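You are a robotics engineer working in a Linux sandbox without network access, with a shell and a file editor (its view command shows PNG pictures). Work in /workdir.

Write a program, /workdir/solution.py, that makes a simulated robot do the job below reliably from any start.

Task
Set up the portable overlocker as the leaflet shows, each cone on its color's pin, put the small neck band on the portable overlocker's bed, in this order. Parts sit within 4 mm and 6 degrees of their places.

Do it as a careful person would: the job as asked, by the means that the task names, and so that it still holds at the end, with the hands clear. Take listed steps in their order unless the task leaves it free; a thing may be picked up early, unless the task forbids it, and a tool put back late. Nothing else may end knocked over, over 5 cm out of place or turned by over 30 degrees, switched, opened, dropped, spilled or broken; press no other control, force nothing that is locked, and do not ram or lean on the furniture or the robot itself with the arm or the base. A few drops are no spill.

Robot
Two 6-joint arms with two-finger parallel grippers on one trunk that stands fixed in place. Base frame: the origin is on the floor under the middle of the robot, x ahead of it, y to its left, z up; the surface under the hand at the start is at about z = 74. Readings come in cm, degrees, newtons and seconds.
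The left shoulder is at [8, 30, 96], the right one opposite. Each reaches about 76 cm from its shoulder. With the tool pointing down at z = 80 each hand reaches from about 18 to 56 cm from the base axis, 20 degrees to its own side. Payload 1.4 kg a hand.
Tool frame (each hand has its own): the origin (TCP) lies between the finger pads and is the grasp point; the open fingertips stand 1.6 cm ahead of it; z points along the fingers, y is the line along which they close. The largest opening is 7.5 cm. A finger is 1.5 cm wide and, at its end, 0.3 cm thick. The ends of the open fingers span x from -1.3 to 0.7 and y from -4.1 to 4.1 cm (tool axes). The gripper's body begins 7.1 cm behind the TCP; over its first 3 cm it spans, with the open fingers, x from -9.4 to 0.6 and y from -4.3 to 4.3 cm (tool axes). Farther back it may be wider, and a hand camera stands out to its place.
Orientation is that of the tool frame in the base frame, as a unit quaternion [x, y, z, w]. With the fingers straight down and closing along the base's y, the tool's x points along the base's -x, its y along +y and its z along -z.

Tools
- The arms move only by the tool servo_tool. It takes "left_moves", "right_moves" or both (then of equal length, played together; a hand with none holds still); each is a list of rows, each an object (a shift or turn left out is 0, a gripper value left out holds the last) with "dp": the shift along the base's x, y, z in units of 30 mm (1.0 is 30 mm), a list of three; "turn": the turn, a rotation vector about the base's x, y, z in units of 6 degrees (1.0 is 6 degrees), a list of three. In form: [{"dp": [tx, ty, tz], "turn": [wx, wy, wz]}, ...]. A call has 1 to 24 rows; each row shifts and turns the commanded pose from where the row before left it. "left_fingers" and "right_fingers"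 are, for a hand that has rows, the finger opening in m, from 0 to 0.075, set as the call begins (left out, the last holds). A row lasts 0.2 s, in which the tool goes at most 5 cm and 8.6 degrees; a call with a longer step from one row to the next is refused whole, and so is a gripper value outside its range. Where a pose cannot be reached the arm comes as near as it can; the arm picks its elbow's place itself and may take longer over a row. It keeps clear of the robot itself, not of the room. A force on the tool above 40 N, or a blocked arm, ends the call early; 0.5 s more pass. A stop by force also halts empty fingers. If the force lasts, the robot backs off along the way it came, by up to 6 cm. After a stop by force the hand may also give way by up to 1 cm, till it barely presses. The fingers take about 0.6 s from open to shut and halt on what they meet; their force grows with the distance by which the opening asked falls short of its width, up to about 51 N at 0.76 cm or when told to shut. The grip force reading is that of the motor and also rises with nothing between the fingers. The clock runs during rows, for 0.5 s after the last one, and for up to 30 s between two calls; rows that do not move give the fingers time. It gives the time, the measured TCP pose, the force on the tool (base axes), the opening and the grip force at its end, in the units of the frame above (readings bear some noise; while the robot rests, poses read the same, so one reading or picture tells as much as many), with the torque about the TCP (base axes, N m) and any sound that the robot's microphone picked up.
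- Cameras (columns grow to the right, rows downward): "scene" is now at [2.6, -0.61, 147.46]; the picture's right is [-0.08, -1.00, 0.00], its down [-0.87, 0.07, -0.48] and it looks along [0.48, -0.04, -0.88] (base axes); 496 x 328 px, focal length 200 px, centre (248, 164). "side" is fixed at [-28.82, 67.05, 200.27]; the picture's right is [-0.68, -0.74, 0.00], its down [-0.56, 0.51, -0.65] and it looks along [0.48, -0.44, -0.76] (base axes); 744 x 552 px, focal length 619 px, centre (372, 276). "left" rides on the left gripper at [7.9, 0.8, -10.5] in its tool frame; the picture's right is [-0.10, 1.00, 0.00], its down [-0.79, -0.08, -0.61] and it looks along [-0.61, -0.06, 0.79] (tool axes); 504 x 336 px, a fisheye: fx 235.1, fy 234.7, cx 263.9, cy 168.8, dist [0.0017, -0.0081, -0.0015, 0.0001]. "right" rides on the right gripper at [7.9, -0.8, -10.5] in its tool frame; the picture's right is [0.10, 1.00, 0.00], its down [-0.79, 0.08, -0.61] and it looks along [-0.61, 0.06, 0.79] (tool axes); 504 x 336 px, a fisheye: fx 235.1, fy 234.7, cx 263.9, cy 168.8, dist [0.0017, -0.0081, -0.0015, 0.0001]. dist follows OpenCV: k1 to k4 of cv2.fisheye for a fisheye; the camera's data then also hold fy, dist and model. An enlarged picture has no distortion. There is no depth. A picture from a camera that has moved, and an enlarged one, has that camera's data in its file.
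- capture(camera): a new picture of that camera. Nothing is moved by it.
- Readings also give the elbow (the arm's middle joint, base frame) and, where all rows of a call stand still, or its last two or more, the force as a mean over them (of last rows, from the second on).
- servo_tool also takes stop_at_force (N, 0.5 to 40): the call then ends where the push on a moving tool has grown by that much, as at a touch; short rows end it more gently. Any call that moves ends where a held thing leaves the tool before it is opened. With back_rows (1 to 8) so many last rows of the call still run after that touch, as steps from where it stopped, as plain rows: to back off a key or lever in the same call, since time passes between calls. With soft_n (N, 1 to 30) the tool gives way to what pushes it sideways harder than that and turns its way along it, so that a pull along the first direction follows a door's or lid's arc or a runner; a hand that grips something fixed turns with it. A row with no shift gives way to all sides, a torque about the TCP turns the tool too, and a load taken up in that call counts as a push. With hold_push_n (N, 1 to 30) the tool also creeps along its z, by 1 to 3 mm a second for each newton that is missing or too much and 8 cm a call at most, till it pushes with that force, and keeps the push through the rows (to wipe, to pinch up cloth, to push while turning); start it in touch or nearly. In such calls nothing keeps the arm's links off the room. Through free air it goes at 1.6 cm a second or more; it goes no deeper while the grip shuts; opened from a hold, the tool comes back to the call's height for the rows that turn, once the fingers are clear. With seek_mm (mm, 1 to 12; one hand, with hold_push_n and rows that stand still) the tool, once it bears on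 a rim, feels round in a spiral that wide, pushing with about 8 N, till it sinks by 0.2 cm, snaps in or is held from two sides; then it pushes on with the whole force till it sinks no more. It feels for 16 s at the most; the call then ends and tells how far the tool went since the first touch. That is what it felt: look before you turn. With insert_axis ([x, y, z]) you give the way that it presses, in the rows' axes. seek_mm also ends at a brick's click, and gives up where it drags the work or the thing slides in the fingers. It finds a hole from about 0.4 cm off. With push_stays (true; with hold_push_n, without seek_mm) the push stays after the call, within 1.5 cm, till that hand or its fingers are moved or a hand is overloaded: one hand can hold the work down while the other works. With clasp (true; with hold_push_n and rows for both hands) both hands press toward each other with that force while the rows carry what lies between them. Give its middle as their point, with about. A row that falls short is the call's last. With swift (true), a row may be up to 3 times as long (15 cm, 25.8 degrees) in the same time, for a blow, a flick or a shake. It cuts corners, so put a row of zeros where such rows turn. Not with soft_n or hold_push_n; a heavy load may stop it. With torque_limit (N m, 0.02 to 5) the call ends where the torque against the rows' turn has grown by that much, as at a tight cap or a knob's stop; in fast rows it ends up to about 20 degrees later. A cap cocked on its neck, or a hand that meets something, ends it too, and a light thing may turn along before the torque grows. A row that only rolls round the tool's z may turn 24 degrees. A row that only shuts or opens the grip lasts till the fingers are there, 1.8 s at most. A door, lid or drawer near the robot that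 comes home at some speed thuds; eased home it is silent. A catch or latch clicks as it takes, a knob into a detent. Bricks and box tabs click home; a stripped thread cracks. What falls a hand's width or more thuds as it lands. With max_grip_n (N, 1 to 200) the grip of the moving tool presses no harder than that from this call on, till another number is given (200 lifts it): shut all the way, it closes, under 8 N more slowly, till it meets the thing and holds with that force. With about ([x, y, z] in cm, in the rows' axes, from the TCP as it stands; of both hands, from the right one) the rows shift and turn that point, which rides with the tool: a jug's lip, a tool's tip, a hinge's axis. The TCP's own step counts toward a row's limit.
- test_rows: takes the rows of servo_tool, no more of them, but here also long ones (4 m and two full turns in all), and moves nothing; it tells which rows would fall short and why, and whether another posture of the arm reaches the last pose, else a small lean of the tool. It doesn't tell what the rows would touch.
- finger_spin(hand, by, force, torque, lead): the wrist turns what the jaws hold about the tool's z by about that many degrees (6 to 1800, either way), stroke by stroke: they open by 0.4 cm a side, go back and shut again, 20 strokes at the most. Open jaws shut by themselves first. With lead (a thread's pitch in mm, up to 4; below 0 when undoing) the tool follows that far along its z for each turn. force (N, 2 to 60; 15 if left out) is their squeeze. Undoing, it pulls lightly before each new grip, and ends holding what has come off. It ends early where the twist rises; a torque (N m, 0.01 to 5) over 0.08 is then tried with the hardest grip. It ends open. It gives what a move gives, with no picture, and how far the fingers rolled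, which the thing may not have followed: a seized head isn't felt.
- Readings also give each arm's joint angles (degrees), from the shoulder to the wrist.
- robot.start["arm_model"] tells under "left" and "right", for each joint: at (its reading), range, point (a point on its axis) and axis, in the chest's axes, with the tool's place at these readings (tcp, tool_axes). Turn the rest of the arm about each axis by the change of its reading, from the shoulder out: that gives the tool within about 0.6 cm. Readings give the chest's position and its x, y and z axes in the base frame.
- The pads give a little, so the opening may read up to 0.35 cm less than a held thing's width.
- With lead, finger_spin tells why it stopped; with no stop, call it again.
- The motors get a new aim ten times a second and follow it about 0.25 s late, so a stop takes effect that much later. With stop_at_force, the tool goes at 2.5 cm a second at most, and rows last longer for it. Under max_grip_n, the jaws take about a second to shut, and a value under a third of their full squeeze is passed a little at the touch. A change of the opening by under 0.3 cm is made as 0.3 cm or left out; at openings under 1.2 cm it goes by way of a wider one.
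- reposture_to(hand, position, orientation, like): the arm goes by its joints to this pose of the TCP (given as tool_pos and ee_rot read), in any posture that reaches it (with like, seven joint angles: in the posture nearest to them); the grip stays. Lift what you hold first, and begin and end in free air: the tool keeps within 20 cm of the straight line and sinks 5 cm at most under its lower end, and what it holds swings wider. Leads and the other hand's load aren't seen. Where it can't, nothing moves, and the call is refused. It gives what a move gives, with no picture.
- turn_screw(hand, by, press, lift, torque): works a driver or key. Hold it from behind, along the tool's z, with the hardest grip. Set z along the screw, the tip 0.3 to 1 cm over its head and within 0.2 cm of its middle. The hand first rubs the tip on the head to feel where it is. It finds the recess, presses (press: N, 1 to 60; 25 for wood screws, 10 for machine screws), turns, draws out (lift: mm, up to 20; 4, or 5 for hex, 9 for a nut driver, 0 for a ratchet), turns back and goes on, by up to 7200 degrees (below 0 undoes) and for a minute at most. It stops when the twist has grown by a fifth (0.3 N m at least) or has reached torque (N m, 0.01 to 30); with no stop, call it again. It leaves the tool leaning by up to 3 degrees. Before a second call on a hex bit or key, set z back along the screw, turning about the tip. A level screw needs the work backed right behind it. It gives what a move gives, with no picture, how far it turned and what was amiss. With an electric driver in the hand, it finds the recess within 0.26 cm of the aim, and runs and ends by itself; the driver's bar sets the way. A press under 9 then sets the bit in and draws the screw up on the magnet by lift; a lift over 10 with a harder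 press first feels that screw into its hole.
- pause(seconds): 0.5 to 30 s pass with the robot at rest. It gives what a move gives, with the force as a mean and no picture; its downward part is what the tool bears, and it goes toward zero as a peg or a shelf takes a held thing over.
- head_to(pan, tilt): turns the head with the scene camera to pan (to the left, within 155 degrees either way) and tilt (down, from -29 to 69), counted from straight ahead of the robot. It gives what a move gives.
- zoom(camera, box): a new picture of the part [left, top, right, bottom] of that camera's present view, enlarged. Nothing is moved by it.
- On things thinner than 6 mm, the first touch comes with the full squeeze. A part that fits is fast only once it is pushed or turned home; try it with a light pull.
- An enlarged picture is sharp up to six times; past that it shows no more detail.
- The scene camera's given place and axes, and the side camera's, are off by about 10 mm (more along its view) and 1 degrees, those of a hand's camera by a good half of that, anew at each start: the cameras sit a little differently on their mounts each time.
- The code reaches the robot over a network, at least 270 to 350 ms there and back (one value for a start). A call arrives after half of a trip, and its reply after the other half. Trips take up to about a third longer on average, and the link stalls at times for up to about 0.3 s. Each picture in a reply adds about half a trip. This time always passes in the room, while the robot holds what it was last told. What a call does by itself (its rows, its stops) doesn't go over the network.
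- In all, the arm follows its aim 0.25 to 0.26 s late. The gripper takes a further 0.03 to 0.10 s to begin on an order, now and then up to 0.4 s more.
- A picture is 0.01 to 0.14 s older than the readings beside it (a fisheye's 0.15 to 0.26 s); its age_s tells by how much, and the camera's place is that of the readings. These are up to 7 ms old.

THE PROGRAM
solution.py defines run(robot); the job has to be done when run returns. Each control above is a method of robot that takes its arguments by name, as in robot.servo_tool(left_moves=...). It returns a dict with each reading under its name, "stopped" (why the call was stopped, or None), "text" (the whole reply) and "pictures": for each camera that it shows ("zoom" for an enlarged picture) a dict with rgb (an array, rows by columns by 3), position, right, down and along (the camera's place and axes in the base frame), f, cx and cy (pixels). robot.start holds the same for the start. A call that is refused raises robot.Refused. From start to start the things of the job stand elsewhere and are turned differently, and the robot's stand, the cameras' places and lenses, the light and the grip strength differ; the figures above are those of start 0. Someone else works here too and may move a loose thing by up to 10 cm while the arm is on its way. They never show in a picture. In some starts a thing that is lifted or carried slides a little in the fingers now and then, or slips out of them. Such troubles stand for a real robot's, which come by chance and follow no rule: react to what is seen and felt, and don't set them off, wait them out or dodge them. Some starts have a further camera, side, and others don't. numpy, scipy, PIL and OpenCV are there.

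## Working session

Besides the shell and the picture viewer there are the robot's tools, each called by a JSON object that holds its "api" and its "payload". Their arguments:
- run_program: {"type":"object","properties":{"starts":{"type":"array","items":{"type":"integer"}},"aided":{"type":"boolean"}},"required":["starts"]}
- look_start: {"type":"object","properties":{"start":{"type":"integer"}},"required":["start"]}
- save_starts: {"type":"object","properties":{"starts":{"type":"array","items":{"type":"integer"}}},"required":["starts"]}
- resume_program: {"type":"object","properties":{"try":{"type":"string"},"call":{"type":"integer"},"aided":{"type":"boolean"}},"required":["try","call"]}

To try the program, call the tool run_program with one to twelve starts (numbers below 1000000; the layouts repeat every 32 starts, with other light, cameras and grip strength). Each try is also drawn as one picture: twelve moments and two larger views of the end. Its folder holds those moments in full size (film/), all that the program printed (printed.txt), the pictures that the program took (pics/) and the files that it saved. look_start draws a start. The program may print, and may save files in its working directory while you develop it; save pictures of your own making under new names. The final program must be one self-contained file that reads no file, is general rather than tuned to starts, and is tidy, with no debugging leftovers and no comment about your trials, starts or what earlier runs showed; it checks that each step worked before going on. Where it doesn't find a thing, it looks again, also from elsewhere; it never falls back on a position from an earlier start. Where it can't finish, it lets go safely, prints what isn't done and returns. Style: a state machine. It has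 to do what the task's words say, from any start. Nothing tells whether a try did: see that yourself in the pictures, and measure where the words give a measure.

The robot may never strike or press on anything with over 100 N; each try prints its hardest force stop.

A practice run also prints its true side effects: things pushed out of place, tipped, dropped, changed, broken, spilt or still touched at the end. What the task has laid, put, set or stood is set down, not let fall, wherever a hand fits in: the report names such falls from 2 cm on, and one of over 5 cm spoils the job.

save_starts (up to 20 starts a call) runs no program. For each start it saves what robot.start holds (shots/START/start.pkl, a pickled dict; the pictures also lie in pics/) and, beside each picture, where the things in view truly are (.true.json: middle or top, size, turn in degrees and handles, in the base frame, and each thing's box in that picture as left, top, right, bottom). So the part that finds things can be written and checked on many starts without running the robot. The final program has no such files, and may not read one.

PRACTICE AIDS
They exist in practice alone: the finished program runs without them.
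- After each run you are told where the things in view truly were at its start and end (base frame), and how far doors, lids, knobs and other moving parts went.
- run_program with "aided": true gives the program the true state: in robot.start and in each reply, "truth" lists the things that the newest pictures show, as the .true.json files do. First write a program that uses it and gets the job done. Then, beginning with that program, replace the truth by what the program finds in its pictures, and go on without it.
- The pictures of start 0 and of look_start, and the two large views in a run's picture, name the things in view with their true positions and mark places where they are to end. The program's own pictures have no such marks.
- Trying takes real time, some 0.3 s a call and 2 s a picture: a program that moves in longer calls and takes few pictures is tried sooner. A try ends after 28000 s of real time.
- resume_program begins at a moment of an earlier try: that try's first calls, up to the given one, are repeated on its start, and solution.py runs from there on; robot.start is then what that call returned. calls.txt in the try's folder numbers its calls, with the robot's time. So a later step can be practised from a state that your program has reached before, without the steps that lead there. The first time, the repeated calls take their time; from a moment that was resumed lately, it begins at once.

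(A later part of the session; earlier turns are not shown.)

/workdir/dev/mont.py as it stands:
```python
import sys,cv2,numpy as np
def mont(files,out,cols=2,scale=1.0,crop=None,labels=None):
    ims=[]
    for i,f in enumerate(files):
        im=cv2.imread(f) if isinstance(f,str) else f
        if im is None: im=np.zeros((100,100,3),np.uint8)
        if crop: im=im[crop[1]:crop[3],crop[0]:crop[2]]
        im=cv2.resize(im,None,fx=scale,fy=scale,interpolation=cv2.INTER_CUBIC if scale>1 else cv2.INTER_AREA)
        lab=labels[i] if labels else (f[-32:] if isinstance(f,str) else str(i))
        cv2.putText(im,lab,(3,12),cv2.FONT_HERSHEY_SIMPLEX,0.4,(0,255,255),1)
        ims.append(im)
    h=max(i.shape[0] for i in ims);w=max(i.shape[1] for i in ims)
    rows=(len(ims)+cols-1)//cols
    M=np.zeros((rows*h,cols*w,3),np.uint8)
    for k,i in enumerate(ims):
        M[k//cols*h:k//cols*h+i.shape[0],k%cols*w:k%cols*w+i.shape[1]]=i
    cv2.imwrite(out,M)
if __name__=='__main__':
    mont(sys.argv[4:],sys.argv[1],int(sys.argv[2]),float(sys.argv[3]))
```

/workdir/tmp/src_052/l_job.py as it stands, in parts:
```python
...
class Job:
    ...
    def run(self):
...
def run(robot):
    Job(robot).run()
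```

```bash
cd /workdir && cat src/f_parts.py src/d_models.py
```

```text
# --------------------------------------------------------------------------- how each thing is taken

SHUT = 0.12  # fingers closer than this hold nothing
BOX_FALLS = (90 * X, 180 * X, 90 * Y)  # on its side, on its top, on its end


class Grasp:
    """A tool pose in a part's frame; the fingers meet it at width and come with gap to spare on each side.

    Its cost counts always, its sway only when the part is seated with it. One that tips lets a leaning part down as it opens.
    As it leaves a part that has play in its seat, the hand shuns the shapes which that may sweep.
    """

    def __init__(self, spot, R, width, cost, gap=1.0, finger_point=(-0.1, 0, 1.1), sway=0.0, tips=False, shuns=()):
        self.pose = Pose(spot - R @ finger_point, R)
        self.width, self.cost, self.sway, self.tips, self.shuns = width, cost, sway, tips, shuns
        self.opening = min(width + 2 * gap, MAX_OPENING)

    def holds(self, opening):
        return max(self.width - 0.8, SHUT) < opening < self.width + 0.8

    def at(self, pose):
        """The same grasp as it truly came about."""
        other = copy(self)
        other.pose = pose
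        return other


class Kind:
    """What all parts of one sort have in common.

    It is known by the shape that shows most of its colour; falls are the turns by which it may lie otherwise than upright.
    A part with a stand cannot stand upright without it; one that is let go with its lean falls upright.
    A holed one has nothing but two holes in its underside to tell that from its top.
    """

    def __init__(self, shapes, turns, grasps, lift, squeeze, showy=0, falls=(), lean=None, stand=None, soft=False, holed=False):
        self.body, self.grasps, self.lift, self.squeeze = Body(shapes), grasps, lift, squeeze
        self.round, self.boxy, self.stand, self.soft, self.holed = turns > 2, falls is BOX_FALLS, stand, soft, holed
        self.symmetries = about(2, np.arange(turns) * 360 / turns)
        low, high = self.body.bounds()
        self.middle, self.skin = (low + high) / 2, skin_points(self.body)
        self.showy, self.colour = shapes[showy], shapes[showy].colour.replace('pale', 'white')
        self.mark = (self.showy.low + self.showy.high) / 2
        self.rests = [self.touching(turn) for turn in (0 * X, *falls)]
        self.leans = [self.touching(lean * X)] if lean else []

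    def touching(self, turn):
        """The pose in which the part, so turned, touches the level zero."""
        R = spin(turn)
        return Pose(-min(self.skin @ R[2]) * Z, R)

    def settled(self, pose):
        """How the part lies after it is let go on the table in this pose."""
        foot = min(pose(self.skin), key=lambda point: point[2])
        return Pose(foot, spin_onto(pose.R[:, 2], Z)) @ Pose(-foot) @ pose if 10 < pose.tilt < 60 else pose

    def unspun(self, covariance, pose):
        """The covariance of a pose without the turn that does not show on a round part."""
        flat = turned(np.diag([1, 1, 1, 1, 1, 0.01 if self.round else 1]), pose.R)
        return flat @ covariance @ flat

    def rolled(self, pose, angle):
        """The pose turned about the part's long middle line."""
        return pose @ Pose(self.middle, spin(angle * X)) @ Pose(-self.middle)

    def turnings(self, rest, step):
        """The distinct orientations of a rest, in steps about the vertical."""
        period = 360 if 1 < rest.tilt < 179 else step if self.round else 180
        return about(2, np.arange(0, period, step)) @ rest.R


def skin_points(body):
    """Points spread over the body's edges and sides."""
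    eyes = 500 * np.array([X, Y, X + Y, X - Y, Z + 0.01 * X])
    points = np.vstack([s.outline(eye)[:, :3] for s in body.shapes if s.weight for eye in eyes])
    chosen, room = [], np.full(len(points), np.inf)
    while room.max() > 1.1:
        chosen.append(points[room.argmax()])
        room = np.minimum(room, np.linalg.norm(points - chosen[-1], axis=1))
    return np.array(chosen)


def lean_cost(tilt, best):
    return ((tilt - best) / 60) ** 2


def fallen_box_grasps(x, width, height):
    """Across a box that lies on its side, and one that lies on its top."""
    side, top = (90, (x, 1.3 - width / 2, height / 2), height), (180, (0, 0, 2.3), width)
    return [Grasp(spot, spin(turn * X) @ aimed(yaw, tilt), span, 1.5 + lean_cost(tilt, 0) / 2, 0.9, (-0.2, 0, FINGER_TIP))
            for yaw, turn, spot, span in ((0, *side), (180, *side), (0, *top)) for tilt in range(-50, 51, 10)]


def holder_kind():
    grasps = [Grasp(1.75 * Z, aimed(0, tilt), 3.3, lean_cost(tilt, 15), 0.9) for tilt in range(-90, 91, 10)]
    grasps += [Grasp(0.15 * Z, aimed(0, tilt), 4.75, 2.0, 0.9) for tilt in range(130, 231, 20)]
    return Kind(holder_shapes(), 36, grasps, 3.0, 15, 1, falls=(110.6 * X, 180 * X), lean=38)


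def cone_kind(colour):
    grasps = [Grasp(height * Z, aimed(0, tilt), width, lean_cost(tilt, 25) + cost, 0.9)
              for height, width, cost in ((7.6, 4.5, 0), (5.2, 4.95, 0.5)) for tilt in range(-80, 91, 10)]
    grasps += [Grasp(height * Z, aimed(0, sign * tilt), width, 1.5 + tilt / 100, 0.9)
               for height, width in ((5.2, 4.95), (3.4, 5.3)) for tilt in range(100, 151, 10) for sign in (1, -1)]
    return Kind(cone_shapes(colour), 36, grasps, 3.0, 20, falls=(95.5 * X,))


def extension_kind():
    grasps = [Grasp((x, 0, 6.2), aimed(0, tilt), 5.5, lean_cost(tilt, 10) + abs(x) / 2, 0.9,
                    (0.6 if tilt >= 0 else -0.45, 0, FINGER_TIP))
              for x in (0, -2) for tilt in range(-40, 51, 10)]
    grasps += [Grasp((-6, 0, 3.65), aimed(0, tilt), 5.5, 1.5, 0.9) for tilt in range(60, 121, 15)]
    return Kind(extension_shapes(), 2, grasps + fallen_box_grasps(0, 5.5, 7.3), 3.0, 45, falls=BOX_FALLS, lean=25, holed=True)


def catcher_kind():
    grasps = [Grasp((x, y, 2.8), aimed(0, tilt), 0.25, lean_cost(tilt, 15) + abs(x) / 6, 0.7)
              for x in (0, -1.5, -3) for y in (-2.12, 2.12) for tilt in range(-40, 61, 10)]
    grasps += [Grasp((x, y, 2.9), aimed(90, tilt), 0.25, lean_cost(tilt, 15) + 0.8 + abs(y) / 2, 0.7)
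               for x in (-5.37, 5.37) for y in (0, -0.5) for tilt in range(-40, 51, 5)]
    grasps += [Grasp((x, y, 2.9), aimed(90, tilt), 0.25, 1.5 + y, 2.4, tips=True)
               for x in (-5.37, 5.37) for y in (0.4, 0.8) for tilt in range(19, 30, 2)]
    return Kind(catcher_shapes(), 2, grasps + fallen_box_grasps(-5.0, 4.5, 4.0), 3.0, 30, falls=BOX_FALLS, lean=30)


def tree_kind():
    play = [Box((-14, 14), (-2.5, 2.5), (27.2, 30)), Box((-13.5, 13.5), (-1.2, 1.2), (26.4, 27.4))]  # what the bar may sweep
    grasps = [Grasp((x, 0, 27.9), aimed(0, tilt), 1.4, lean_cost(tilt, 30) + abs(x) / 3, 1.1, (-0.3, 0, 0.8), 4.0)
              for x in (0, -2.6) for tilt in range(-40, 81, 10)]
    grasps += [Grasp(height * Z, aimed(yaw, tilt), width, lean_cost(tilt, 70) + cost, 1.0, (-0.4, 0, depth), shuns=play)
               for height, width, depth, cost in ((15.0, 1.45, 0.3, 0), (11.0, 0.9, 0.7, 0.5))
               for yaw in range(0, 180, 10) for tilt in (55, 62, 69, 76, 83, 90)]
    return Kind(tree_shapes(), 2, grasps, 5.5, 45, 5, falls=(90 * X,), stand=block_shapes())


def band_kind():
    grasps = [Grasp(0.5 * Z, aimed(0, tilt), 0.6, lean_cost(tilt, 0), 3.4, (0.6 if tilt >= 0 else -0.45, 0, FINGER_TIP))
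              for tilt in range(-30, 41, 10)]
    return Kind(band_shapes(), 2, grasps, 6.0, 45, soft=True)


# --------------------------------------------------------------------------- the things of the job

# The overlocker's frame lies on the table under the tree's socket, with x along the row of pins.
PINS = {'blue': 12.2, 'green': 5.2, 'red': -5.2, 'yellow': -12.2}
PLATE_TOP, PIN_TOP, SOCKET_TOP, BASE_TOP, BED_TOP = 3.5, 11.0, 6.7, 2.2, 9.5
MACHINE_MIDDLE, TRAY = np.array([0, -12, 5.0]), (9.66, -29.7)


def machine_shapes():
    shapes = [
        Box((-16.07, 15.8), (-4.65, 3.88), (0, PLATE_TOP), 0.27, 'white'),
        Box((-16.08, 16.0), (-26.95, -4.78), (0.5, 2.36), 0.4, 'teal', 0.7, foot=0.5),
        Box((-10.23, 0.97), (-26.45, -7.23), (BASE_TOP, BED_TOP), 0.27, 'white', crease=0.3),
        Hull([(x, y, z) for x in (1, 15.8) for y, z in ((-16, 2), (-5, 2), (-5, 8), (-5.8, 10), (-8, 10.9), (-16, 10.9))]),
        Box((1.1, 15.86), (-26.65, -15.8), (BASE_TOP, BED_TOP), 0.3, 'white', 0.5, foot=0),
        Hull([(x, y, z) for x in (0.98, 16) for y, z in ((-26.8, 8.9), (-26.8, 9.6), (-26, 11.2), (-24, 12.6), (-15.7, 12.6), (-15.7, 8.9))]),
        Box((4.1, 16.1), (-23.0, -15.8), (7, 25.6), 1.7, 'white', 0.3, foot=0),
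        Box((-3.72, 4.14), (-22.96, -16.05), (16.7, 25.54), 0.6, 'teal', foot=1),
        Box((-2.6, 0.3), (-23.4, -17.8), (BED_TOP, 10.6), weight=0),
        Box((-1.8, 0.3), (-21.3, -17.8), (BED_TOP, 16.7), weight=0),
        Box((5, 15), (-24.6, -23), (20.5, 23.5), weight=0),
        Box((16, 17.9), (-23, -16), (9, 16), weight=0),
        Lathe(*TRAY, [(0.53, 0.8), (0.53, 2.15), (0.43, 2.25)], 'teal', foot=0.5, core=(5.44, 2.2)),
        Patch(*TRAY, 2.26, 0.26, 'lit', 0.4, (5.44, 2.2), mouth=True),
        Wire([(-9.9, -26.5, 2.35), (0.7, -26.5, 2.35)], unit(Z + 0.6 * Y), 'teal'),
        Wire([(1.4, -26.7, 2.35), (15.5, -26.7, 2.35)], unit(Z + 0.6 * Y), 'teal'),
        Box((-1.09, 1.09), (-1.09, 1.09), (PLATE_TOP, SOCKET_TOP), 0, 'grey', crease=0.5, step=0.2, foot=1),
        Patch(0, 0, SOCKET_TOP, 0.05, 'dark', core=(0.5, 0.5))]
    for colour, x in PINS.items():
        shapes += [Patch(x, 0, PLATE_TOP, 3.28, colour, step=0.3),
                   Lathe(x, 0, [(0.29, PLATE_TOP), (0.29, PIN_TOP - 0.2), (0.15, PIN_TOP)], colour, foot=0, step=0.3)]
    return shapes + [Lathe(-13.15, y, [(0.3, BASE_TOP), (0.3, 3.6)], 'metal', 0.5, foot=0) for y in (-23, -11)]


def cone_shapes(colour):
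    return [Lathe(0, 0, [(2.75, 1.05), (2.84, 1.55), (2.05, 9.8), (1.67, 10.39)], colour, foot=0.5),
            Lathe(0, 0, [(1.29, 10.39), (1.15, 11.3)], 'white', 0.6),
            Lathe(0, 0, [(2.33, 0), (2.3, 1.05)], 'white', 0.3),
            Patch(0, 0, 11.3, 0.84, 'dark', 0.6), Patch(0, 0, -0.01, 1.97, 'lit', facing=-1, mouth=True)]


def holder_shapes():
    return [Lathe(0, 0, [(2.39, 0), (2.39, 0.4)], 'grey', crease=0.7, foot=0.7),
            Lathe(0, 0, [(1.74, 0.4), (1.52, 3.0), (1.2, 3.4)], 'grey', crease=0.5, foot=0),
            Patch(0, 0, 3.4, 0.36, 'dark'), Patch(0, 0, 0.41, 1.75, 'lit', 0.6, mouth=True)]


def extension_shapes():
    return [Box((-9.6, 9.6), (-2.75, 2.75), (0, 7.3), 0.35, 'white', crease=0.3)]


def catcher_shapes():
    core = (4.92, 1.67)
    shell = Lathe(0, 0, [(0.28, 0), (0.49, 0.09), (0.58, 0.3), (0.58, 4)], 'grey', core=core)
    shell.solid = False
    return [shell, Patch(0, 0, 4.01, 0.32, 'lit', 0.7, core, mouth=True), Patch(0, 0, 4.01, 0.56, 'lit', 0.5, core),
            Box((-5.1, 5.1), (-1.85, 1.85), (0, 0.25), weight=0),
            *(Box((-5.2, 5.2), (2.0 * s, 2.25 * s), (0.4, 4), weight=0) for s in (1, -1)),
            *(Box((5.25 * s, 5.5 * s), (-1.95, 1.95), (0.4, 4), weight=0) for s in (1, -1))]


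def tree_shapes():
    return [Lathe(0, 0, [(0.01, 0), (0.1, 0.3)], 'metal', step=0.15, core=(0.38, 0.38)),
            Box((-0.49, 0.49), (-0.49, 0.49), (0.3, 3.4), 0.05, 'metal', foot=0, step=0.15),
            Lathe(0, 0, [(0.45, 3.4), (0.45, 13.9)], 'metal', 0.5, foot=0),
            Lathe(0, 0, [(0.74, 13.9), (0.74, 16.1)], 'grey'),
            Lathe(0, 0, [(0.3, 16.1), (0.3, 27.4)], 'metal', 0.3, foot=0),
            Box((-13.2, 13.2), (-0.7, 0.7), (27.4, 28.4), 0.25, 'pale', foot=1),
            Box((-12.7, 12.7), (-0.1, 0.1), (26.4, 27.4), weight=0)]


def block_shapes():
    """The block that the tree stands in at first, in the tree's frame."""
    return [Box((-2, 2), (-2, 2), (0, 3.2), weight=0)]


def band_shapes():
    return [Box((-8.2, 8.2), (-3.45, 3.45), (0, 0.22), 0, 'grey', foot=1)]
```

```bash
cd /workdir && dev/lg 052_start121 | awk -F'[[|]' '($2>=388 && $2<=410) || ($2>=505 && $2<=560)'; ls runs/052_start119 | grep -v '^o0' | grep -v snap; ls runs/052_start119/film
```

```text
[391|687|507] survey M [48.92 6.86 74. ] -1.1 lost [] heaps 3
[391|687|522] == PLAN yellow cone 5.2 left w4.95 [64.81 17.12 77.34] 0.2(t36 h-18) 0.3(t34 h-30) via [29.78 41.77 76.98] 60/96 
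[394|713|529] refit yellow cone q0.70 at [16.1 10.76 2.84] t95.1 y84.4 d0.67/0.6 err [-0.09 0.02 0.03] T 95 yaw 89.0
[397|719|530] !! SETBACK the hand did not get to the yellow cone
[397|719|530] == RECOVER yellow cone
[406|726|537] survey M [48.92 6.86 74. ] -1.1 lost [] heaps 3
[406|726|552] == PLAN yellow cone 5.4 left w5.3 [65.23 17.29 76.84] 0.2(t35 h-5) 0.3(t36 h-17) via [29.78 41.77 76.98] 60/96 
[508|919|671] refit thread tree q0.91 at [-0. -0.12 7.92] t0.2 y-1.3 d0.08/0.2 err [0.02 0.03 -0.08] T 0 yaw 0.0
[512|930|677] lower F3 from [0.04 0. 3.56] h -0.21 [0.56 0.38] [-1. -0. 4.]
[518|936|682] refit thread tree q0.95 at [0.97 1.41 3.81] t7.0 y-1.4 d1.23/5.6 err [0.37 0.66 0.2 ] T 4 yaw 0.0
[524|948|690] refit thread tree q0.80 at [-0.01 1.39 4.41] t6.1 y-1.2 d1.15/1.8 err [-0.16 0.61 0.83] T 4 yaw 0.0
[529|953|694] refit thread tree q0.80 at [0.01 0.68 4.36] t4.9 y-1.1 d0.71/1.5 err [-0.14 0.26 0.81] T 4 yaw 0.0
[529|953|694] !! SETBACK the thread tree is not in its place
[529|953|694] == RECOVER thread tree
[537|960|700] survey M [48.92 6.86 74. ] -1.1 lost [] heaps 3
[537|960|704] == PLAN thread tree 0.5 left w1.45 [48.94 7.53 78.36] 0.2(t82 h-40) 0.2(t83 h-41) final 
[540|976|708] refit thread tree q0.84 at [-0.07 0.43 3.46] t3.8 y-1.2 d0.93/1.2 err [-0.17 0.31 -0.07] T 4 yaw 0.0
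[542|976|710] refit thread tree q0.85 at [-0.15 0.53 3.74] t4.1 y-1.1 d0.30/0.8 err [-0.13 0.24 0.2 ] T 4 yaw 0.0
[550|984|721] survey M [48.92 6.86 74. ] -1.1 lost [] heaps 3
[550|984|722] == PLAN neck band 2.5 right w0.6 [36.83 -35.48 74.34] 0.9(t11 h-98) 1.5(t10 h89) final 
[555|998|728] learn right q0.00 n13 
[555|998|728] refit neck band q0.99 at [-11.18 -43.04 -0.02] t0.0 y88.0 d0.59/1.3 err [0.02 -0.04 -0.11] T None yaw None
[557|1001|730] learn right q0.00 n0 
[557|1001|730] refit neck band q0.97 at [-11.21 -42.93 -0.03] t0.0 y88.2 d0.11/0.2 err [-0.01 0.07 -0.12] T None yaw None
calls.txt
film
film.png
fits.pkl
log.txt
pics
printed.txt
solution.py
00_0s.png
01_47s.png
02_98s.png
03_144s.png
04_204s.png
05_276s.png
06_392s.png
07_513s.png
08_626s.png
09_721s.png
10_843s.png
11_925s.png
```

```bash
cd /workdir && cat runs/052_start121/printed.txt | tail -30; for r in runs/052*/ runs/048*/ runs/047*/ runs/046*/; do echo $r $(grep 'refit thread tree' $r/log.txt | tail -1 | cut -c1-170); done
```

```text
setback: the hand did not get to the yellow cone
setback: the thread tree is not in its place
all done
real 810s, cpu 150s, 587 calls, 421 MB
runs/052_start116/ [502|905|696] refit thread tree q0.93 at [-0.01 0.02 3.51] t0.9 y0.4 d0.66/2.6 err [ 0.05 -0.05 0.01] true tilt 1 yaw 0.0
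runs/052_start119/ [492|836|619] refit thread tree q0.80 at [0.13 0.03 3.1 ] t3.7 y-0.6 d1.34/2.7 err [ 0.02 0.04 -0.43] true tilt 4 yaw 0.0
runs/052_start120/ [521|984|741] refit thread tree q0.89 at [ 0.02 -0.18 3.22] t0.7 y0.1 d0.35/1.8 err [-0.22 -0.01 -0.28] true tilt 2 yaw 0.0
runs/052_start121/ [542|976|710] refit thread tree q0.85 at [-0.15 0.53 3.74] t4.1 y-1.1 d0.30/0.8 err [-0.13 0.24 0.2 ] true tilt 4 yaw 0.0
runs/052_start122/ [494|921|667] refit thread tree q0.92 at [0.18 0.11 3.33] t1.8 y0.7 d0.41/2.0 err [ 0.21 0.06 -0.18] true tilt 2 yaw 0.0
runs/052_start123/ [482|921|680] refit thread tree q0.95 at [ 0.01 -0.01 3.49] t2.7 y-0.0 d0.41/2.1 err [-0.07 0.04 -0.03] true tilt 3 yaw 0.0
runs/048_start110/ [633|1100|724] refit thread tree q0.85 at [ 0.31 -0.22 3.56] t0.7 y-1.8 d0.33/0.5 err [ 0.08 -0.12 0.06] true tilt 0 yaw 0.0
runs/048_start112/ [492|847|518] refit thread tree q0.88 at [-0.07 0.97 3.7 ] t2.2 y-1.1 d0.68/1.1 err [-0.23 0.43 0.19] true tilt 0 yaw -1.0
runs/048_start115/ [517|916|554] refit thread tree q0.83 at [ 0.14 -0.3 3.48] t2.7 y-1.5 d0.34/1.8 err [ 0.08 -0.11 -0.03] true tilt 3 yaw 0.0
runs/048_start116/ [528|912|566] refit thread tree q0.23 at [0.54 1.24 2.44] t6.0 y2.0 d0.00/0.0 err [9.68 4.07 8.97] true tilt 60 yaw -24.0
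runs/048_start117/ [464|805|494] refit thread tree q0.92 at [0.29 0.31 3.46] t2.9 y-0.7 d0.31/2.3 err [ 0.16 0.17 -0.06] true tilt 3 yaw 0.0
runs/048_start118/ [798|1372|899] refit thread tree q0.69 at [ 0.04 -0.03 3.54] t2.6 y-0.3 d0.17/2.2 err [-0.01 -0.07 0.02] true tilt 3 yaw 0.0
runs/047_start109/ [461|813|480] refit thread tree q0.92 at [0.19 0.05 3.43] t2.2 y0.0 d0.47/3.4 err [ 0.01 0.05 -0.08] true tilt 3 yaw 0.0
runs/047_start110/
runs/047_start111/ [489|802|477] refit thread tree q0.95 at [-0.15 0.06 3.56] t2.4 y179.5 d0.81/1.2 err [-0.12 -0.03 0.05] true tilt 3 yaw 0.0
runs/047_start112/
runs/047_start113/ [519|856|520] refit thread tree q0.91 at [0.18 0.54 3.76] t2.5 y180.0 d0.43/1.3 err [0.18 0.27 0.24] true tilt 2 yaw 0.0
runs/047_start114/ [549|903|538] refit thread tree q0.92 at [0.21 0.34 3.24] t1.0 y0.8 d0.25/0.2 err [ 0. 0.2 -0.26] true tilt 0 yaw 0.0
runs/046_start100/ [594|991|568] refit thread tree q0.92 at [ 0.14 -0.33 3.61] t0.8 y-0.3 d0.27/0.5 err [-0.11 -0.19 0.1 ] true tilt 0 yaw 0.0
runs/046_start101/ [541|940|520] refit thread tree q0.88 at [-0.22 -0.04 3.6 ] t0.5 y0.3 d0.38/0.8 err [-0.1 0.05 0.1 ] true tilt 0 yaw 0.0
runs/046_start102/ [536|956|523] refit thread tree q0.95 at [-0.19 0.16 3.43] t3.1 y-0.7 d0.82/2.8 err [-0.15 0.07 -0.09] true tilt 3 yaw 0.0
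runs/046_start103/ [486|847|447] refit thread tree q0.88 at [0.08 0.26 3.22] t3.0 y-0.4 d0.45/2.5 err [ 0.03 0.15 -0.3 ] true tilt 3 yaw 0.0
runs/046_start104/ [487|844|462] refit thread tree q0.94 at [-0.28 0. 3.64] t0.5 y0.2 d0.82/1.9 err [-0.17 -0.02 0.14] true tilt 0 yaw 0.0
runs/046_start108/ [597|1097|644] refit thread tree q0.74 at [0. 0.04 3.39] t1.8 y90.0 d0.65/3.0 err [ 0.03 0. -0.11] true tilt 2 yaw 89.0
```

View /workdir/runs/052_start121/film.png

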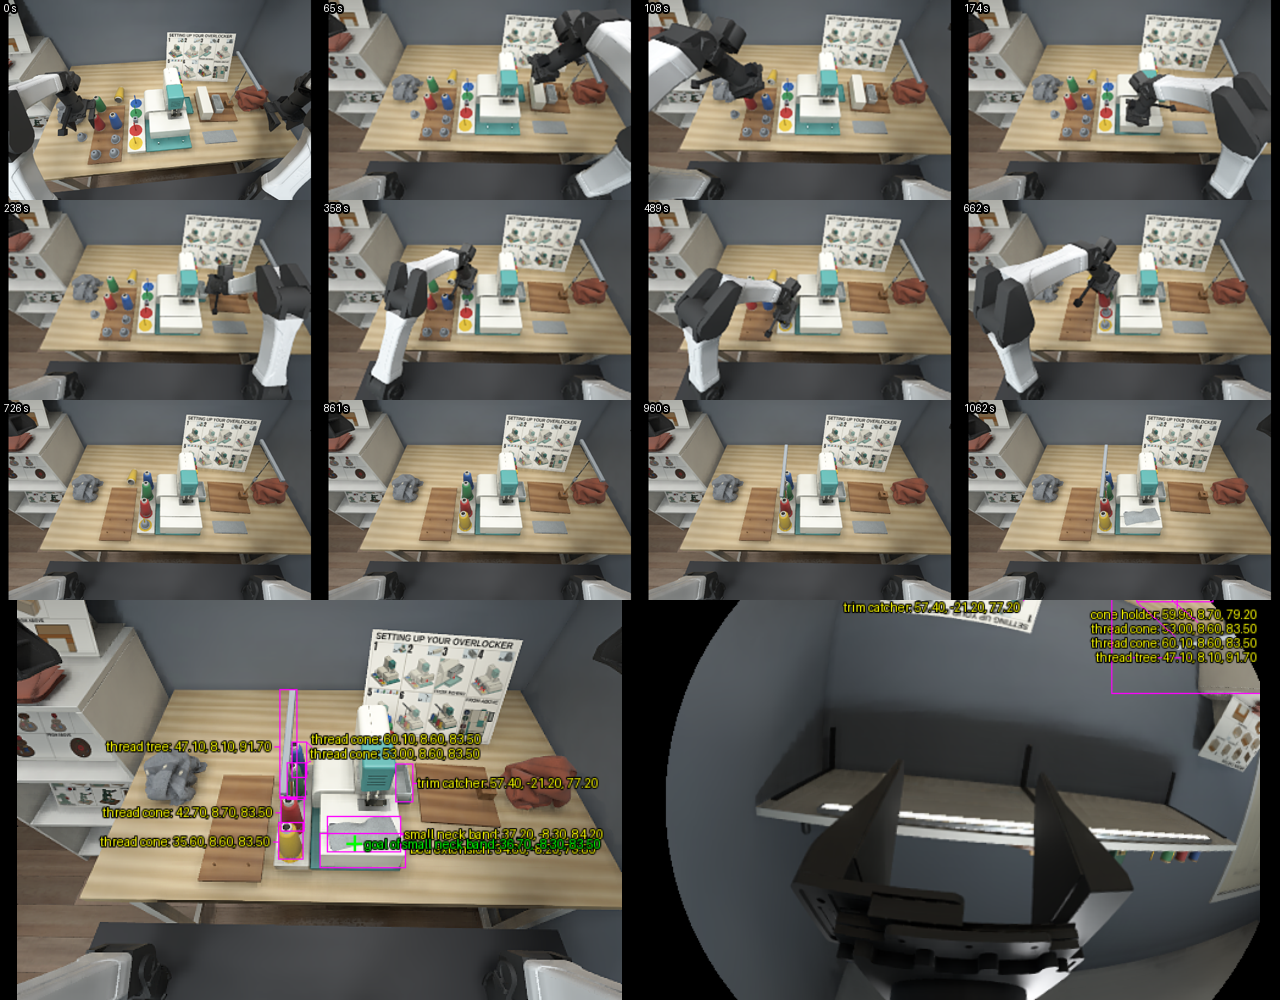

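```bash
cd /workdir && cat src/i_robot.py; cat dev/build.py
```

```text
# --------------------------------------------------------------------------- driving the robot

STILL = {'dp': [0, 0, 0]}
MAX_ROWS = 24
GUARD = 25  # N; a force that the joints' friction does not feign
CREEP = 0.04  # cm a row for each newton of push
PANORAMA_SCALE = 3


class Setback(Exception):
    """A step did not work as planned."""


def row_of(twist):
    return {'dp': [float(v) / 3 for v in twist[:3]], 'turn': [float(v) / 6 for v in twist[3:]]}


def exposed_like(whole, tile):
    """The pixels of an enlarged picture, made as bright as they are in the whole one."""
    rgb, scale = np.asarray(tile['rgb'], np.float32), tile['f'] / whole.f[0]
    warp = np.c_[scale * np.eye(2), np.array([tile['cx'], tile['cy']]) - 0.5 - scale * whole.c]
    model = cv2.warpAffine(whole.image, warp, rgb.shape[1::-1], borderMode=cv2.BORDER_REPLICATE)
    wanted, present = (cv2.GaussianBlur(image.mean(2), (0, 0), 25) + 1 for image in (model, rgb))
    return np.clip(rgb * (wanted / present)[..., None], 0, 255).astype(np.uint8)


class Arm(Reach):
    """An arm with its gripper and camera."""

    def __init__(self, rig, name, side):
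        super().__init__(side)
        self.rig, self.name, self.joints = rig, name, None
        self.note(rig.robot.start)
        self.mount = self.given_mount = self.reading.inv() @ Picture(rig.robot.start['pictures'][name]).given
        self.white, self.calibrated = None, False
        self.exit = None  # the pose to which the hand draws back from close quarters

    def note(self, reply):
        """Takes over the readings; what was learnt of the last posture fades as the arm leaves it."""
        turn = Rotation.from_quat(reply[self.name + '_ee_rot']).as_matrix()
        self.reading = Pose(reply[self.name + '_tool_pos'], turn)
        self.opening, self.force = reply[self.name + '_opening'], np.array(reply[self.name + '_force'])
        before, self.joints = self.joints, joints_for(self.side, self.reading.p, self.reading.R)[0][0]
        if before is not None and norm(self.joints - before) > 0.15:
            fading = np.ones(len(self.errors))
            fading[-6:] = 0.97 * np.exp(-norm(self.joints - before) / 30)
            self.errors = self.errors * fading
            self.doubt = self.doubt * np.outer(fading, fading) + np.diag(1 - fading ** 2)

    @property
    def modes(self):
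        return Posture(self.side, self.joints).error_modes()[0]

    @property
    def tool(self):
        return self.reading.moved(self.modes @ self.errors)

    def bodies(self):
        """The hand, and the links with the camera, where they are now."""
        centres, radii = self.balls(self.joints, self.opening)
        chosen = np.r_[:len(LINK_RADII), -5:0]
        return [Body(hand_shapes(round(self.opening, 1)), self.tool), Body([Balls(centres[0, chosen], radii[chosen])])]

    def send(self, rows, opening=None, **options):
        if opening is not None:
            options[self.name + '_fingers'] = float(np.clip(opening, 0, MAX_OPENING)) / 100
        return self.rig.call('servo_tool', **{self.name + '_moves': rows}, **options)

    def fingers(self, opening, **options):
        return self.send([STILL] * 3, opening, **options)

    def follow(self, path, speed):
        """Runs along joint waypoints at about speed cm a row, slower at ends and bends; tells if the hand arrived."""
        fine = np.vstack([a + np.outer(np.arange(50) / 50, b - a) for a, b in zip(path, path[1:])] + [path[-1]])
        posture = Posture(self.side, fine)
        turns = np.linalg.norm(spin_of(posture.R[1:] @ posture.R[:-1].transpose(0, 2, 1)), axis=1)
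        shifts, bending = np.linalg.norm(np.diff(posture.p, axis=0), axis=1), np.abs(np.diff(fine[:, :3], axis=0)).max(1)
        steps = np.max([shifts, turns / 2, bending / 1.8], axis=0) / speed
        done = np.cumsum(steps) - steps / 2
        legs = np.diff(posture.p[::50], axis=0)
        bends = [done[50 * k] for k in range(1, len(legs)) if angle_between(legs[k - 1], legs[k]) > 40]
        steps = steps / np.clip(np.sqrt(np.abs(done[:, None] - [0, *bends, steps.sum()]).min(1) / 1.5), 0.35, 1)
        clock = np.r_[0, np.cumsum(steps)]
        ticks = np.linspace(0, clock[-1], int(clock[-1]) + 2)[1:]
        posture = Posture(self.side, np.array([np.interp(ticks, clock, column) for column in fine.T]).T)
        poses = [Pose(p, R) for p, R in zip(posture.p, posture.R)]
        for batch in np.array_split(np.arange(len(poses)), -(-len(poses) // MAX_ROWS)):
            stops = [self.reading] + [poses[k] for k in batch]
            reply = self.send([row_of(a.twist_to(b)) for a, b in zip(stops, stops[1:])])
            miss = self.reading.twist_to(stops[-1])
            if reply['stopped']:
                reached = np.argmin([norm(pose.p - self.reading.p) for pose in stops])
                self.exit = stops[max(reached - 3, 0)].moved(self.modes @ self.errors)
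            if reply['stopped'] or norm(miss[:3]) > 1.5 or norm(miss[3:]) > 4:
                return False
        return True

    def posture_for(self, target):
        """The joint readings at which the true tool is at the target."""
        joints, room = self.joints_to(target.p[None], target.R[None])
        if room[0] < -2:
            raise Setback('out of reach of the %s arm' % self.name)
        return joints[0]

    def twist_to(self, target):
        """The change of the reading that brings the true tool to the target."""
        posture = Posture(self.side, self.posture_for(target))
        return self.reading.twist_to(Pose(posture.p[0], posture.R[0]))

    def glide(self, target, speed=1.5, **options):
        """Goes straight to the target at speed cm a row."""
        twist = self.twist_to(target)
        count = min(int(max(norm(twist[:3]), norm(twist[3:]) / 2.5) / speed) + 1, MAX_ROWS)
        return self.send([row_of(twist / count)] * count, **options)

    def settle(self, target):
        """Glides to the target, and again while the hand lies off; tells if it got there."""
        for _ in range(3):
            if self.glide(target, stop_at_force=GUARD)['stopped']:
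                return False
            if norm(self.tool.p - target.p) < 0.2:
                break
        return norm(self.tool.p - target.p) < 0.7

    def creep(self, depth, push):
        """Sinks till the hand bears on something with this push, or by about depth."""
        floor, sunk = self.tool.p[2] - depth, np.inf
        while sunk > 0.1 and self.tool.p[2] > floor:
            before = self.tool.p[2]
            count = int(np.clip((before - floor) / (CREEP * push), 6, MAX_ROWS))
            self.send([STILL] * count, hold_push_n=push, insert_axis=[0, 0, -1])
            sunk = before - self.tool.p[2]

    def picture(self):
        """A picture of the hand's camera, taken when the arm has come to rest."""
        place = self.reading(self.given_mount.p)
        for _ in range(4):
            picture = Picture(self.rig.call('capture', camera=self.name)['pictures'][self.name], self.white)
            if norm(picture.given.p - place) < 0.08:
                break
            place = picture.given.p
            self.rig.call('pause', seconds=0.5)
        picture.blockers = [self.bodies()[0], *self.rig.other(self).bodies()]
        self.place(picture)
        return picture

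    def close_up(self, picture, point, half):
        """An enlargement round a point of the picture that was just taken."""
        centre = np.clip(picture.project(point), half, np.array(picture.free.shape[::-1]) - half)
        enlarged = Picture(self.rig.enlarged(self.name, centre - half, 2 * half), picture.white)
        enlarged.blockers = list(picture.blockers)
        self.place(enlarged)
        return enlarged

    def place(self, picture):
        """Gives a picture that was taken in the present posture its true place."""
        picture.pose = (picture.given @ self.given_mount.inv()).moved(self.modes @ self.errors) @ self.mount
        picture.blockers[0] = self.bodies()[0]

    def find_mount(self, picture):
        """Finds from the fingers' outline where the camera truly sits; tells how well that fitted."""
        picture.pose, blockers, picture.blockers = self.given_mount, picture.blockers, []
        fit = fit_pose(Body(finger_edges(self.opening)), [picture], spread(0.55, 0.4), pivot=self.given_mount.p)
        picture.blockers = blockers
        return fit.quality, fit.pose.inv() @ self.given_mount

    def learn(self, picture, landmark, others):
        """Corrects the error modes by how a body of known place lies in the hand's picture; a poor fit widens the doubt."""
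        modes, tool, best, needed = self.modes, self.tool, None, 0.3
        for doubt in (self.doubt, self.doubt + 0.08 * np.eye(len(self.doubt))):
            span = modes @ doubt @ modes.T
            unsure = np.trace(span[:3, :3]) > 0.15 or np.trace(span[3:, 3:]) > 0.8
            fit = fit_pose(landmark, [picture], span, others, tool.p, search=unsure)
            if fit.quality > needed and fit.agreed > (35 if unsure else 25):
                best = fit, doubt, span
            if fit.quality > 0.6:
                break
            needed = max(fit.quality + 0.1, 0.35)
        if not best:
            return 0.0
        fit, doubt, span = best
        link = doubt @ modes.T
        self.errors = self.errors + link @ np.linalg.solve(span, tool.twist_to(landmark.pose @ fit.pose.inv() @ tool))
        self.doubt = doubt - link @ fit.information @ np.linalg.solve(np.eye(6) + span @ fit.information, link.T)
        self.place(picture)
        return fit.quality


class Rig:
    """The robot's arms and its scene camera."""

    def __init__(self, robot):
        self.robot = robot
        self.arms = [Arm(self, 'left', 1), Arm(self, 'right', -1)]
        self.askew = Pose()  # the scene camera's true pose in its given one
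        self.view = None  # its last whole picture

    def other(self, arm):
        return self.arms[arm is self.arms[0]]

    def call(self, control, **arguments):
        reply = getattr(self.robot, control)(**arguments)
        if 'left_tool_pos' in reply:
            for arm in self.arms:
                arm.note(reply)
        return reply

    def enlarged(self, camera, corner, size):
        return self.call('zoom', camera=camera, box=[float(v) for v in np.r_[corner, corner + size]])['pictures']['zoom']

    def place(self, picture):
        """Gives a picture of the scene camera its true place, and the arms that stand in its way."""
        picture.pose = picture.given @ self.askew
        picture.blockers = [body for arm in self.arms for body in arm.bodies()]
        return picture

    def close_up(self, point):
        """The scene camera's sharpest picture round a point."""
        size = np.array(self.view.free.shape[::-1])
        corner = np.clip(self.view.project(point) - size / 12, 0, size * 5 / 6)
        return self.place(Picture(self.enlarged('scene', corner, size / 6)))

    def panorama(self, points):
        """One sharp picture of the scene camera that holds these points, put together from enlarged ones."""
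        whole = self.view = self.place(Picture(self.call('capture', camera='scene')['pictures']['scene']))
        pixels, size = whole.project(points), np.array(whole.free.shape[::-1])
        low, high = np.clip(pixels.min(0), 0, size), np.clip(pixels.max(0), 0, size)
        tile = size / PANORAMA_SCALE
        counts = np.clip(np.ceil((high - low) / tile - 0.1), 1, PANORAMA_SCALE).astype(int)
        corner = np.clip((low + high - counts * tile) / 2, 0, size - counts * tile)
        tiles = [[self.enlarged('scene', corner + tile * (column, row), tile) for column in range(counts[0])]
                 for row in range(counts[1])]
        rgb = np.vstack([np.hstack([exposed_like(whole, t) for t in row]) for row in tiles])
        return self.place(Picture({**tiles[0][0], 'rgb': rgb}))
import glob,sys,base64,pickle
s=''.join(open(f).read() for f in sorted(glob.glob('/workdir/src/[a-z]_*.py')))
for f in sys.argv[1:]:
    if '@' in f:
        run,call=f.split('@'); d=glob.glob(f'/workdir/runs/{run}*')[0]
        st=pickle.load(open('/workdir/shots/0/start.pkl','rb')); st={k:v for k,v in st.items() if k.startswith(('left','right','pictures'))}
        st['pictures']={k:{**v,'rgb':v['rgb'][:40,:40].copy()} for k,v in st['pictures'].items() if k in('left','right')}
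        s+=f'\nRESUME=({call},{base64.b64encode(open(f"{d}/snap{call}.pkl","rb").read())})\nRESUME_START=pickle.loads(base64.b64decode({base64.b64encode(pickle.dumps(st))}))\n'
    else: s+='\n\n'+open('/workdir/dev/'+f+'.py').read()
open('/workdir/solution.py','w').write(s); compile(s,'solution.py','exec'); print(s.count('\n'),'lines',len(s)//1000,'kB')
```

```bash
cd /workdir && for r in runs/052*/ runs/048*/ runs/046*/; do ls $r/film/*.png | tail -1; done | head -20; ls runs/052_start119/pics | tail -14
```

```text
runs/052_start116//film/11_990s.png
runs/052_start119//film/11_925s.png
runs/052_start120//film/11_1077s.png
runs/052_start121//film/11_1062s.png
runs/052_start122//film/11_1023s.png
runs/052_start123//film/11_1019s.png
runs/048_start110//film/11_1199s.png
runs/048_start112//film/11_928s.png
runs/048_start115//film/11_1007s.png
runs/048_start116//film/11_969s.png
runs/048_start117//film/11_896s.png
runs/048_start118//film/11_1469s.png
runs/046_start100//film/11_1088s.png
runs/046_start101//film/11_1041s.png
runs/046_start102//film/11_1042s.png
runs/046_start103//film/11_937s.png
runs/046_start104//film/11_933s.png
runs/046_start108//film/11_1184s.png
582_scene.json
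582_scene.png
583_zoom.json
583_zoom.png
584_zoom.json
584_zoom.png
585_zoom.json
585_zoom.png
586_zoom.json
586_zoom.png
587_zoom.json
587_zoom.png
588_zoom.json
588_zoom.png
```

```bash
cd /workdir && cat > dev/bands.py <<'E'
import sys,glob,os,subprocess
fs=[]
for d in sys.argv[1:]:
    ps=sorted(glob.glob(d+'/pics/*.png'),key=lambda p:int(os.path.basename(p).split('_')[0]))
    k=max(i for i,p in enumerate(ps) if p.endswith('scene.png'))
    if ps[k-1].endswith('zoom.png'): fs.append(ps[k-1])
print(len(fs),[f.split('/')[1] for f in fs])
subprocess.run(['python','dev/mont.py','tmp/bands.png','4','0.62']+fs)
E
python dev/bands.py runs/052*/ runs/048_start11[02578] runs/047_start1{09,11,13,14} runs/046*/
```

```text
21 ['052_start116', '052_start119', '052_start120', '052_start121', '052_start122', '052_start123', '048_start110', '048_start112', '048_start115', '048_start117', '048_start118', '047_start109', '047_start111', '047_start113', '047_start114', '046_start100', '046_start101', '046_start102', '046_start103', '046_start104', '046_start108']
```

View /workdir/tmp/bands.png

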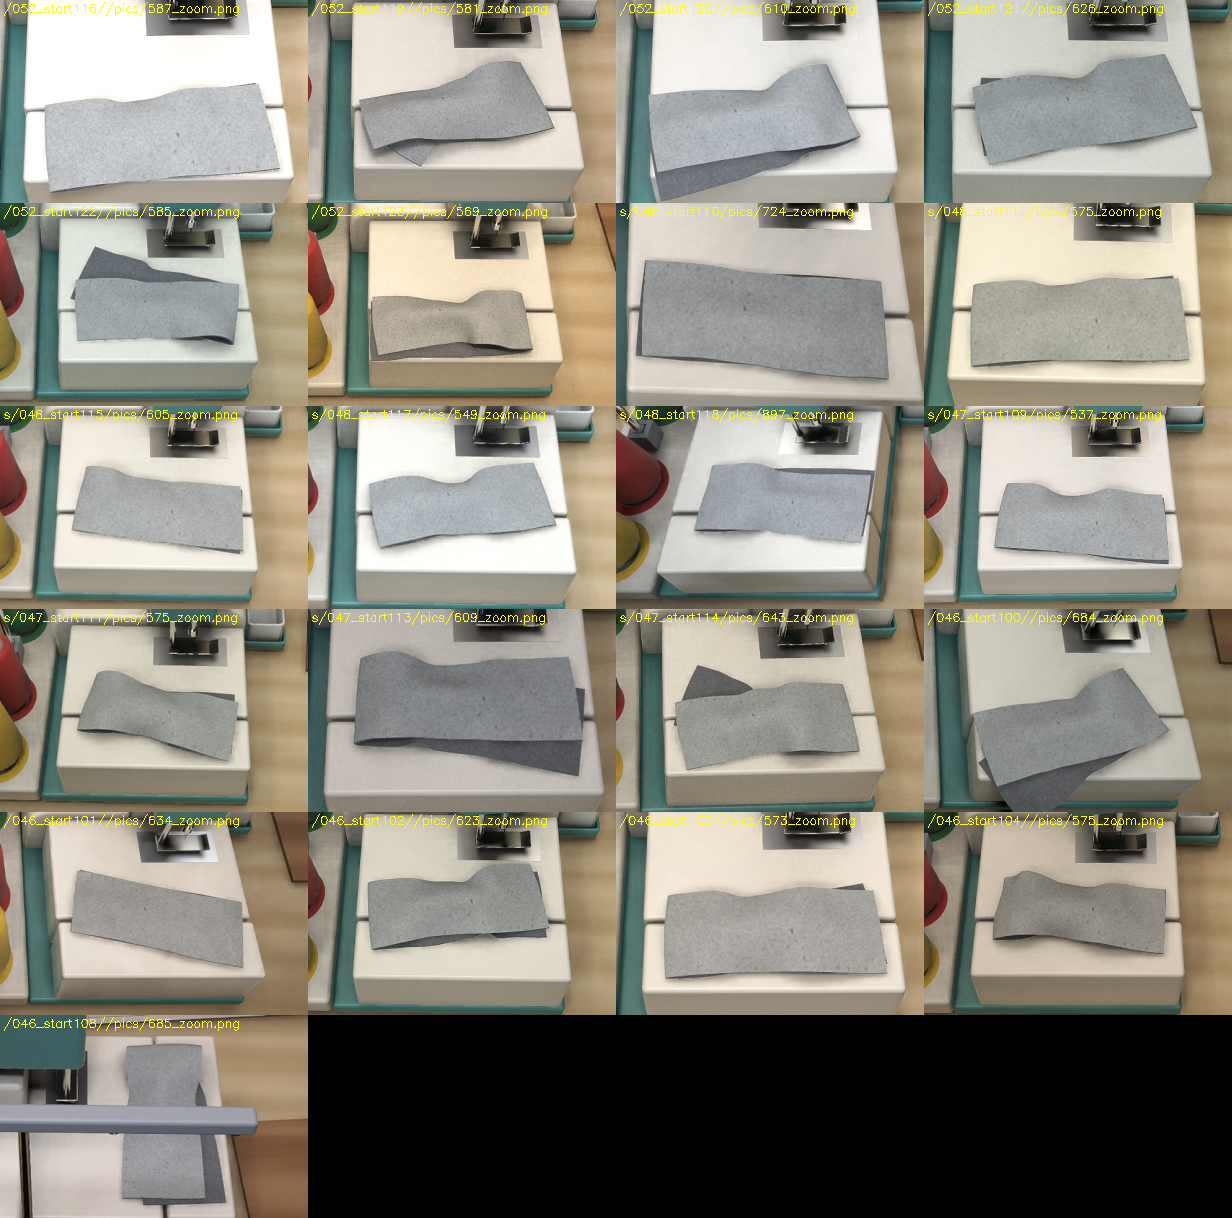

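```bash
cd /workdir && cat dev/off.py; grep -n "^def \|^class " src/c_vision.py src/a_math.py src/h_survey.py; sed -n '/^def fit_pose/,$p' src/c_vision.py; grep -l "fits.pkl" dev/* tmp/*.py | head
```

```text
# offline: restore a snapshot as a Job without robot
exec(open('/workdir/dev/lib.py').read())
import io
def restore(run,call=None):
    d=glob.glob(f'/workdir/runs/{run}')[0]; st=load('/workdir/shots/0/start.pkl')
    class Fake:
        start=st
        class Refused(Exception): pass
    job=Job(Fake); kinds=[s.kind for s in job.steps]
    class U(pickle.Unpickler):
        def persistent_load(s,k): return Fake if k=='robot' else kinds[k]
        def find_class(s,m,n): return globals()[n] if n in globals() and not m.startswith(('numpy','scipy','builtins','copyreg')) else super().find_class(m,n)
    job.__dict__.update(U(open(f'{d}/snap{call}.pkl','rb')).load())
    for s in job.steps:
        s.__dict__.setdefault('corner',None)
        if not hasattr(s,'rise'): s.rise=s.mouth-s.drop+1.8
    for a in job.arms: a.__dict__.setdefault('disfavour',0.)
    return job
def snaps(run): return sorted(int(f.split('snap')[-1][:-4]) for f in glob.glob(f'/workdir/runs/{run}/snap*'))
def dsc(s): return s and f'{s.cost:.1f}(t{angle_between(s.tool.R[:,2],-Z):.0f} h{heading(s.tool.R[:,2]):.0f})'
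def course(job,arm,a,b,opening,part=None,grip=None):
    t=time.time(); c=Course(arm,a,b,opening,job.hands.obstacles(arm,part),part and grip(part.kind.skin)); p=c.find(job.hands.generator,2.)
    if p is None: return f'NONE {time.time()-t:.1f}s gaps {c.end_gaps}'
    p=np.array(p); fine=np.vstack([np.linspace(u,v,10) for u,v in zip(p,p[1:])]); P=Posture(arm.side,fine)
    return f'{len(p)}pt {travel(p[1:],p[:-1]).sum():.0f}/{travel(a,b):.0f} x{P.p[:,0].min():.0f} z{P.p[:,2].max():.0f} {time.time()-t:.1f}s'
def rehearse(job):
    t=time.time()
    try: job.plan()
    except Setback as e: return f'{e} {time.time()-t:.0f}s'
    l,part,arm=job.leg,job.part,job.leg.arm
    s=f"{job.step.name[-7:]} {l.cost:.1f} {arm.name[0]} w{l.grasp.width} {dsc(l.pick)} {dsc(l.place)} {'' if l.final else 'air' if l.taker else 'table'} {time.time()-t:.0f}s"
    if l.pick:
        grip=l.pick.tool.inv()@part.pose; rise=job.step.rise if l.final else 0 if l.taker else part.kind.lift
        s+=' | '+course(job,arm,arm.joints,arm.posture_for(l.pick.tool.shifted(l.pick.way)),l.grasp.opening)
        s+=' | '+course(job,arm,arm.posture_for(l.pick.tool.shifted(part.kind.lift*Z)),arm.posture_for(l.place.tool.shifted(rise*Z)),l.grasp.width,part,grip)
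    return s
if __name__=='__main__' and len(sys.argv)>1:
    for a in sys.argv[1:]:
        run,calls=(a.split('@')+[''])[:2]
        for c in map(int,calls.split(',')) if calls else snaps(run): print(run[9:],c,rehearse(restore(run,c)),flush=True)
src/c_vision.py:12:def ramp(value, zero, one):
src/c_vision.py:19:def white_in(rgb):
src/c_vision.py:34:def round_kernel(radius):
src/c_vision.py:38:class Picture:
src/c_vision.py:134:class Edges:
src/c_vision.py:214:class Fit:
src/c_vision.py:223:def spread(shift, turn):
src/c_vision.py:228:def turned(covariance, R):
src/c_vision.py:234:def search_pose(body, pictures, covariance, others, pivot):
src/c_vision.py:254:def scanned_poses(body, pictures, covariance, others, pivot):
src/c_vision.py:271:def refined(body, pose, pictures, covariance, others, pivot):
src/c_vision.py:293:def fit_pose(body, pictures, covariance, others=(), pivot=None, search=True, thorough=False):
src/a_math.py:17:def unit(v):
src/a_math.py:22:def norm(v):
src/a_math.py:26:def wrap(angle, period=360.0):
src/a_math.py:30:def spin(vector):
src/a_math.py:35:def spins(vectors):
src/a_math.py:39:def spin_of(matrix):
src/a_math.py:43:def spin_onto(a, b):
src/a_math.py:50:def angle_between(a, b):
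src/a_math.py:54:def heading(v):
src/a_math.py:58:class Pose:
src/a_math.py:98:def upright(p, yaw=0.0):
src/h_survey.py:9:def peaks(share, radius, count):
src/h_survey.py:20:def patches(mask, least):
src/h_survey.py:27:def grown(mask, radius):
src/h_survey.py:31:def opened(mask, radius):
src/h_survey.py:36:def closed(mask, radius):
src/h_survey.py:40:def table_in(picture):
src/h_survey.py:48:def over_table(picture, table, height=0.0):
src/h_survey.py:56:def likely_poses(picture, body, guesses, span, turn, others):
src/h_survey.py:71:def find_machine(picture, machine):
src/h_survey.py:82:def likeness(picture, kind, fit, others):
src/h_survey.py:96:def sight(picture, kind, pose, others):
src/h_survey.py:105:def shows_holes(picture, pose):
src/h_survey.py:114:class Impression:
src/h_survey.py:126:def supports(picture, pixel, height, bodies):
src/h_survey.py:135:def sightings(picture, kind, table, open_area, others, count, fallen):
src/h_survey.py:160:def heap_over(picture, pixels, slope):
src/h_survey.py:172:def clutter_in(picture, table, open_area):
src/h_survey.py:184:class BareTable:
def fit_pose(body, pictures, covariance, others=(), pivot=None, search=True, thorough=False):
    """Fits the body's outline to the pictures; its present pose and the covariance are the prior.

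    The search goes by colours. It goes on by edges alone for bare metal, and if thorough wherever the fit is not clear.
    """
    task = pictures, covariance, others, body.pose.p if pivot is None else pivot

    def best_of(poses):
        return max((refined(body, pose, *task) for pose in poses), key=lambda fit: fit.merit)

    fit, bare = best_of([body.pose, search_pose(body, *task)] if search else [body.pose]), body.shapes[0].colour == 'metal'
    if search and bare or thorough and fit.quality < CLEAR_FIT:
        rival = best_of(scanned_poses(body, *task))
        if rival.merit > fit.merit + (0 if bare else 0.05):
            return rival
    return fit


CLEAR_FIT = 0.78  # the share of the outline that leaves no doubt
SAMPLE_SPACING = 3.0  # pixels
SHEEN = 4.0  # pixels; so far from a cone's edge the thread's gloss may hide its colour
EDGE_NOISE = 1.0  # pixels; more than one sample's scatter, since neighbours err together
dev/dbg.py
dev/replay.py
tmp/holes.py
```

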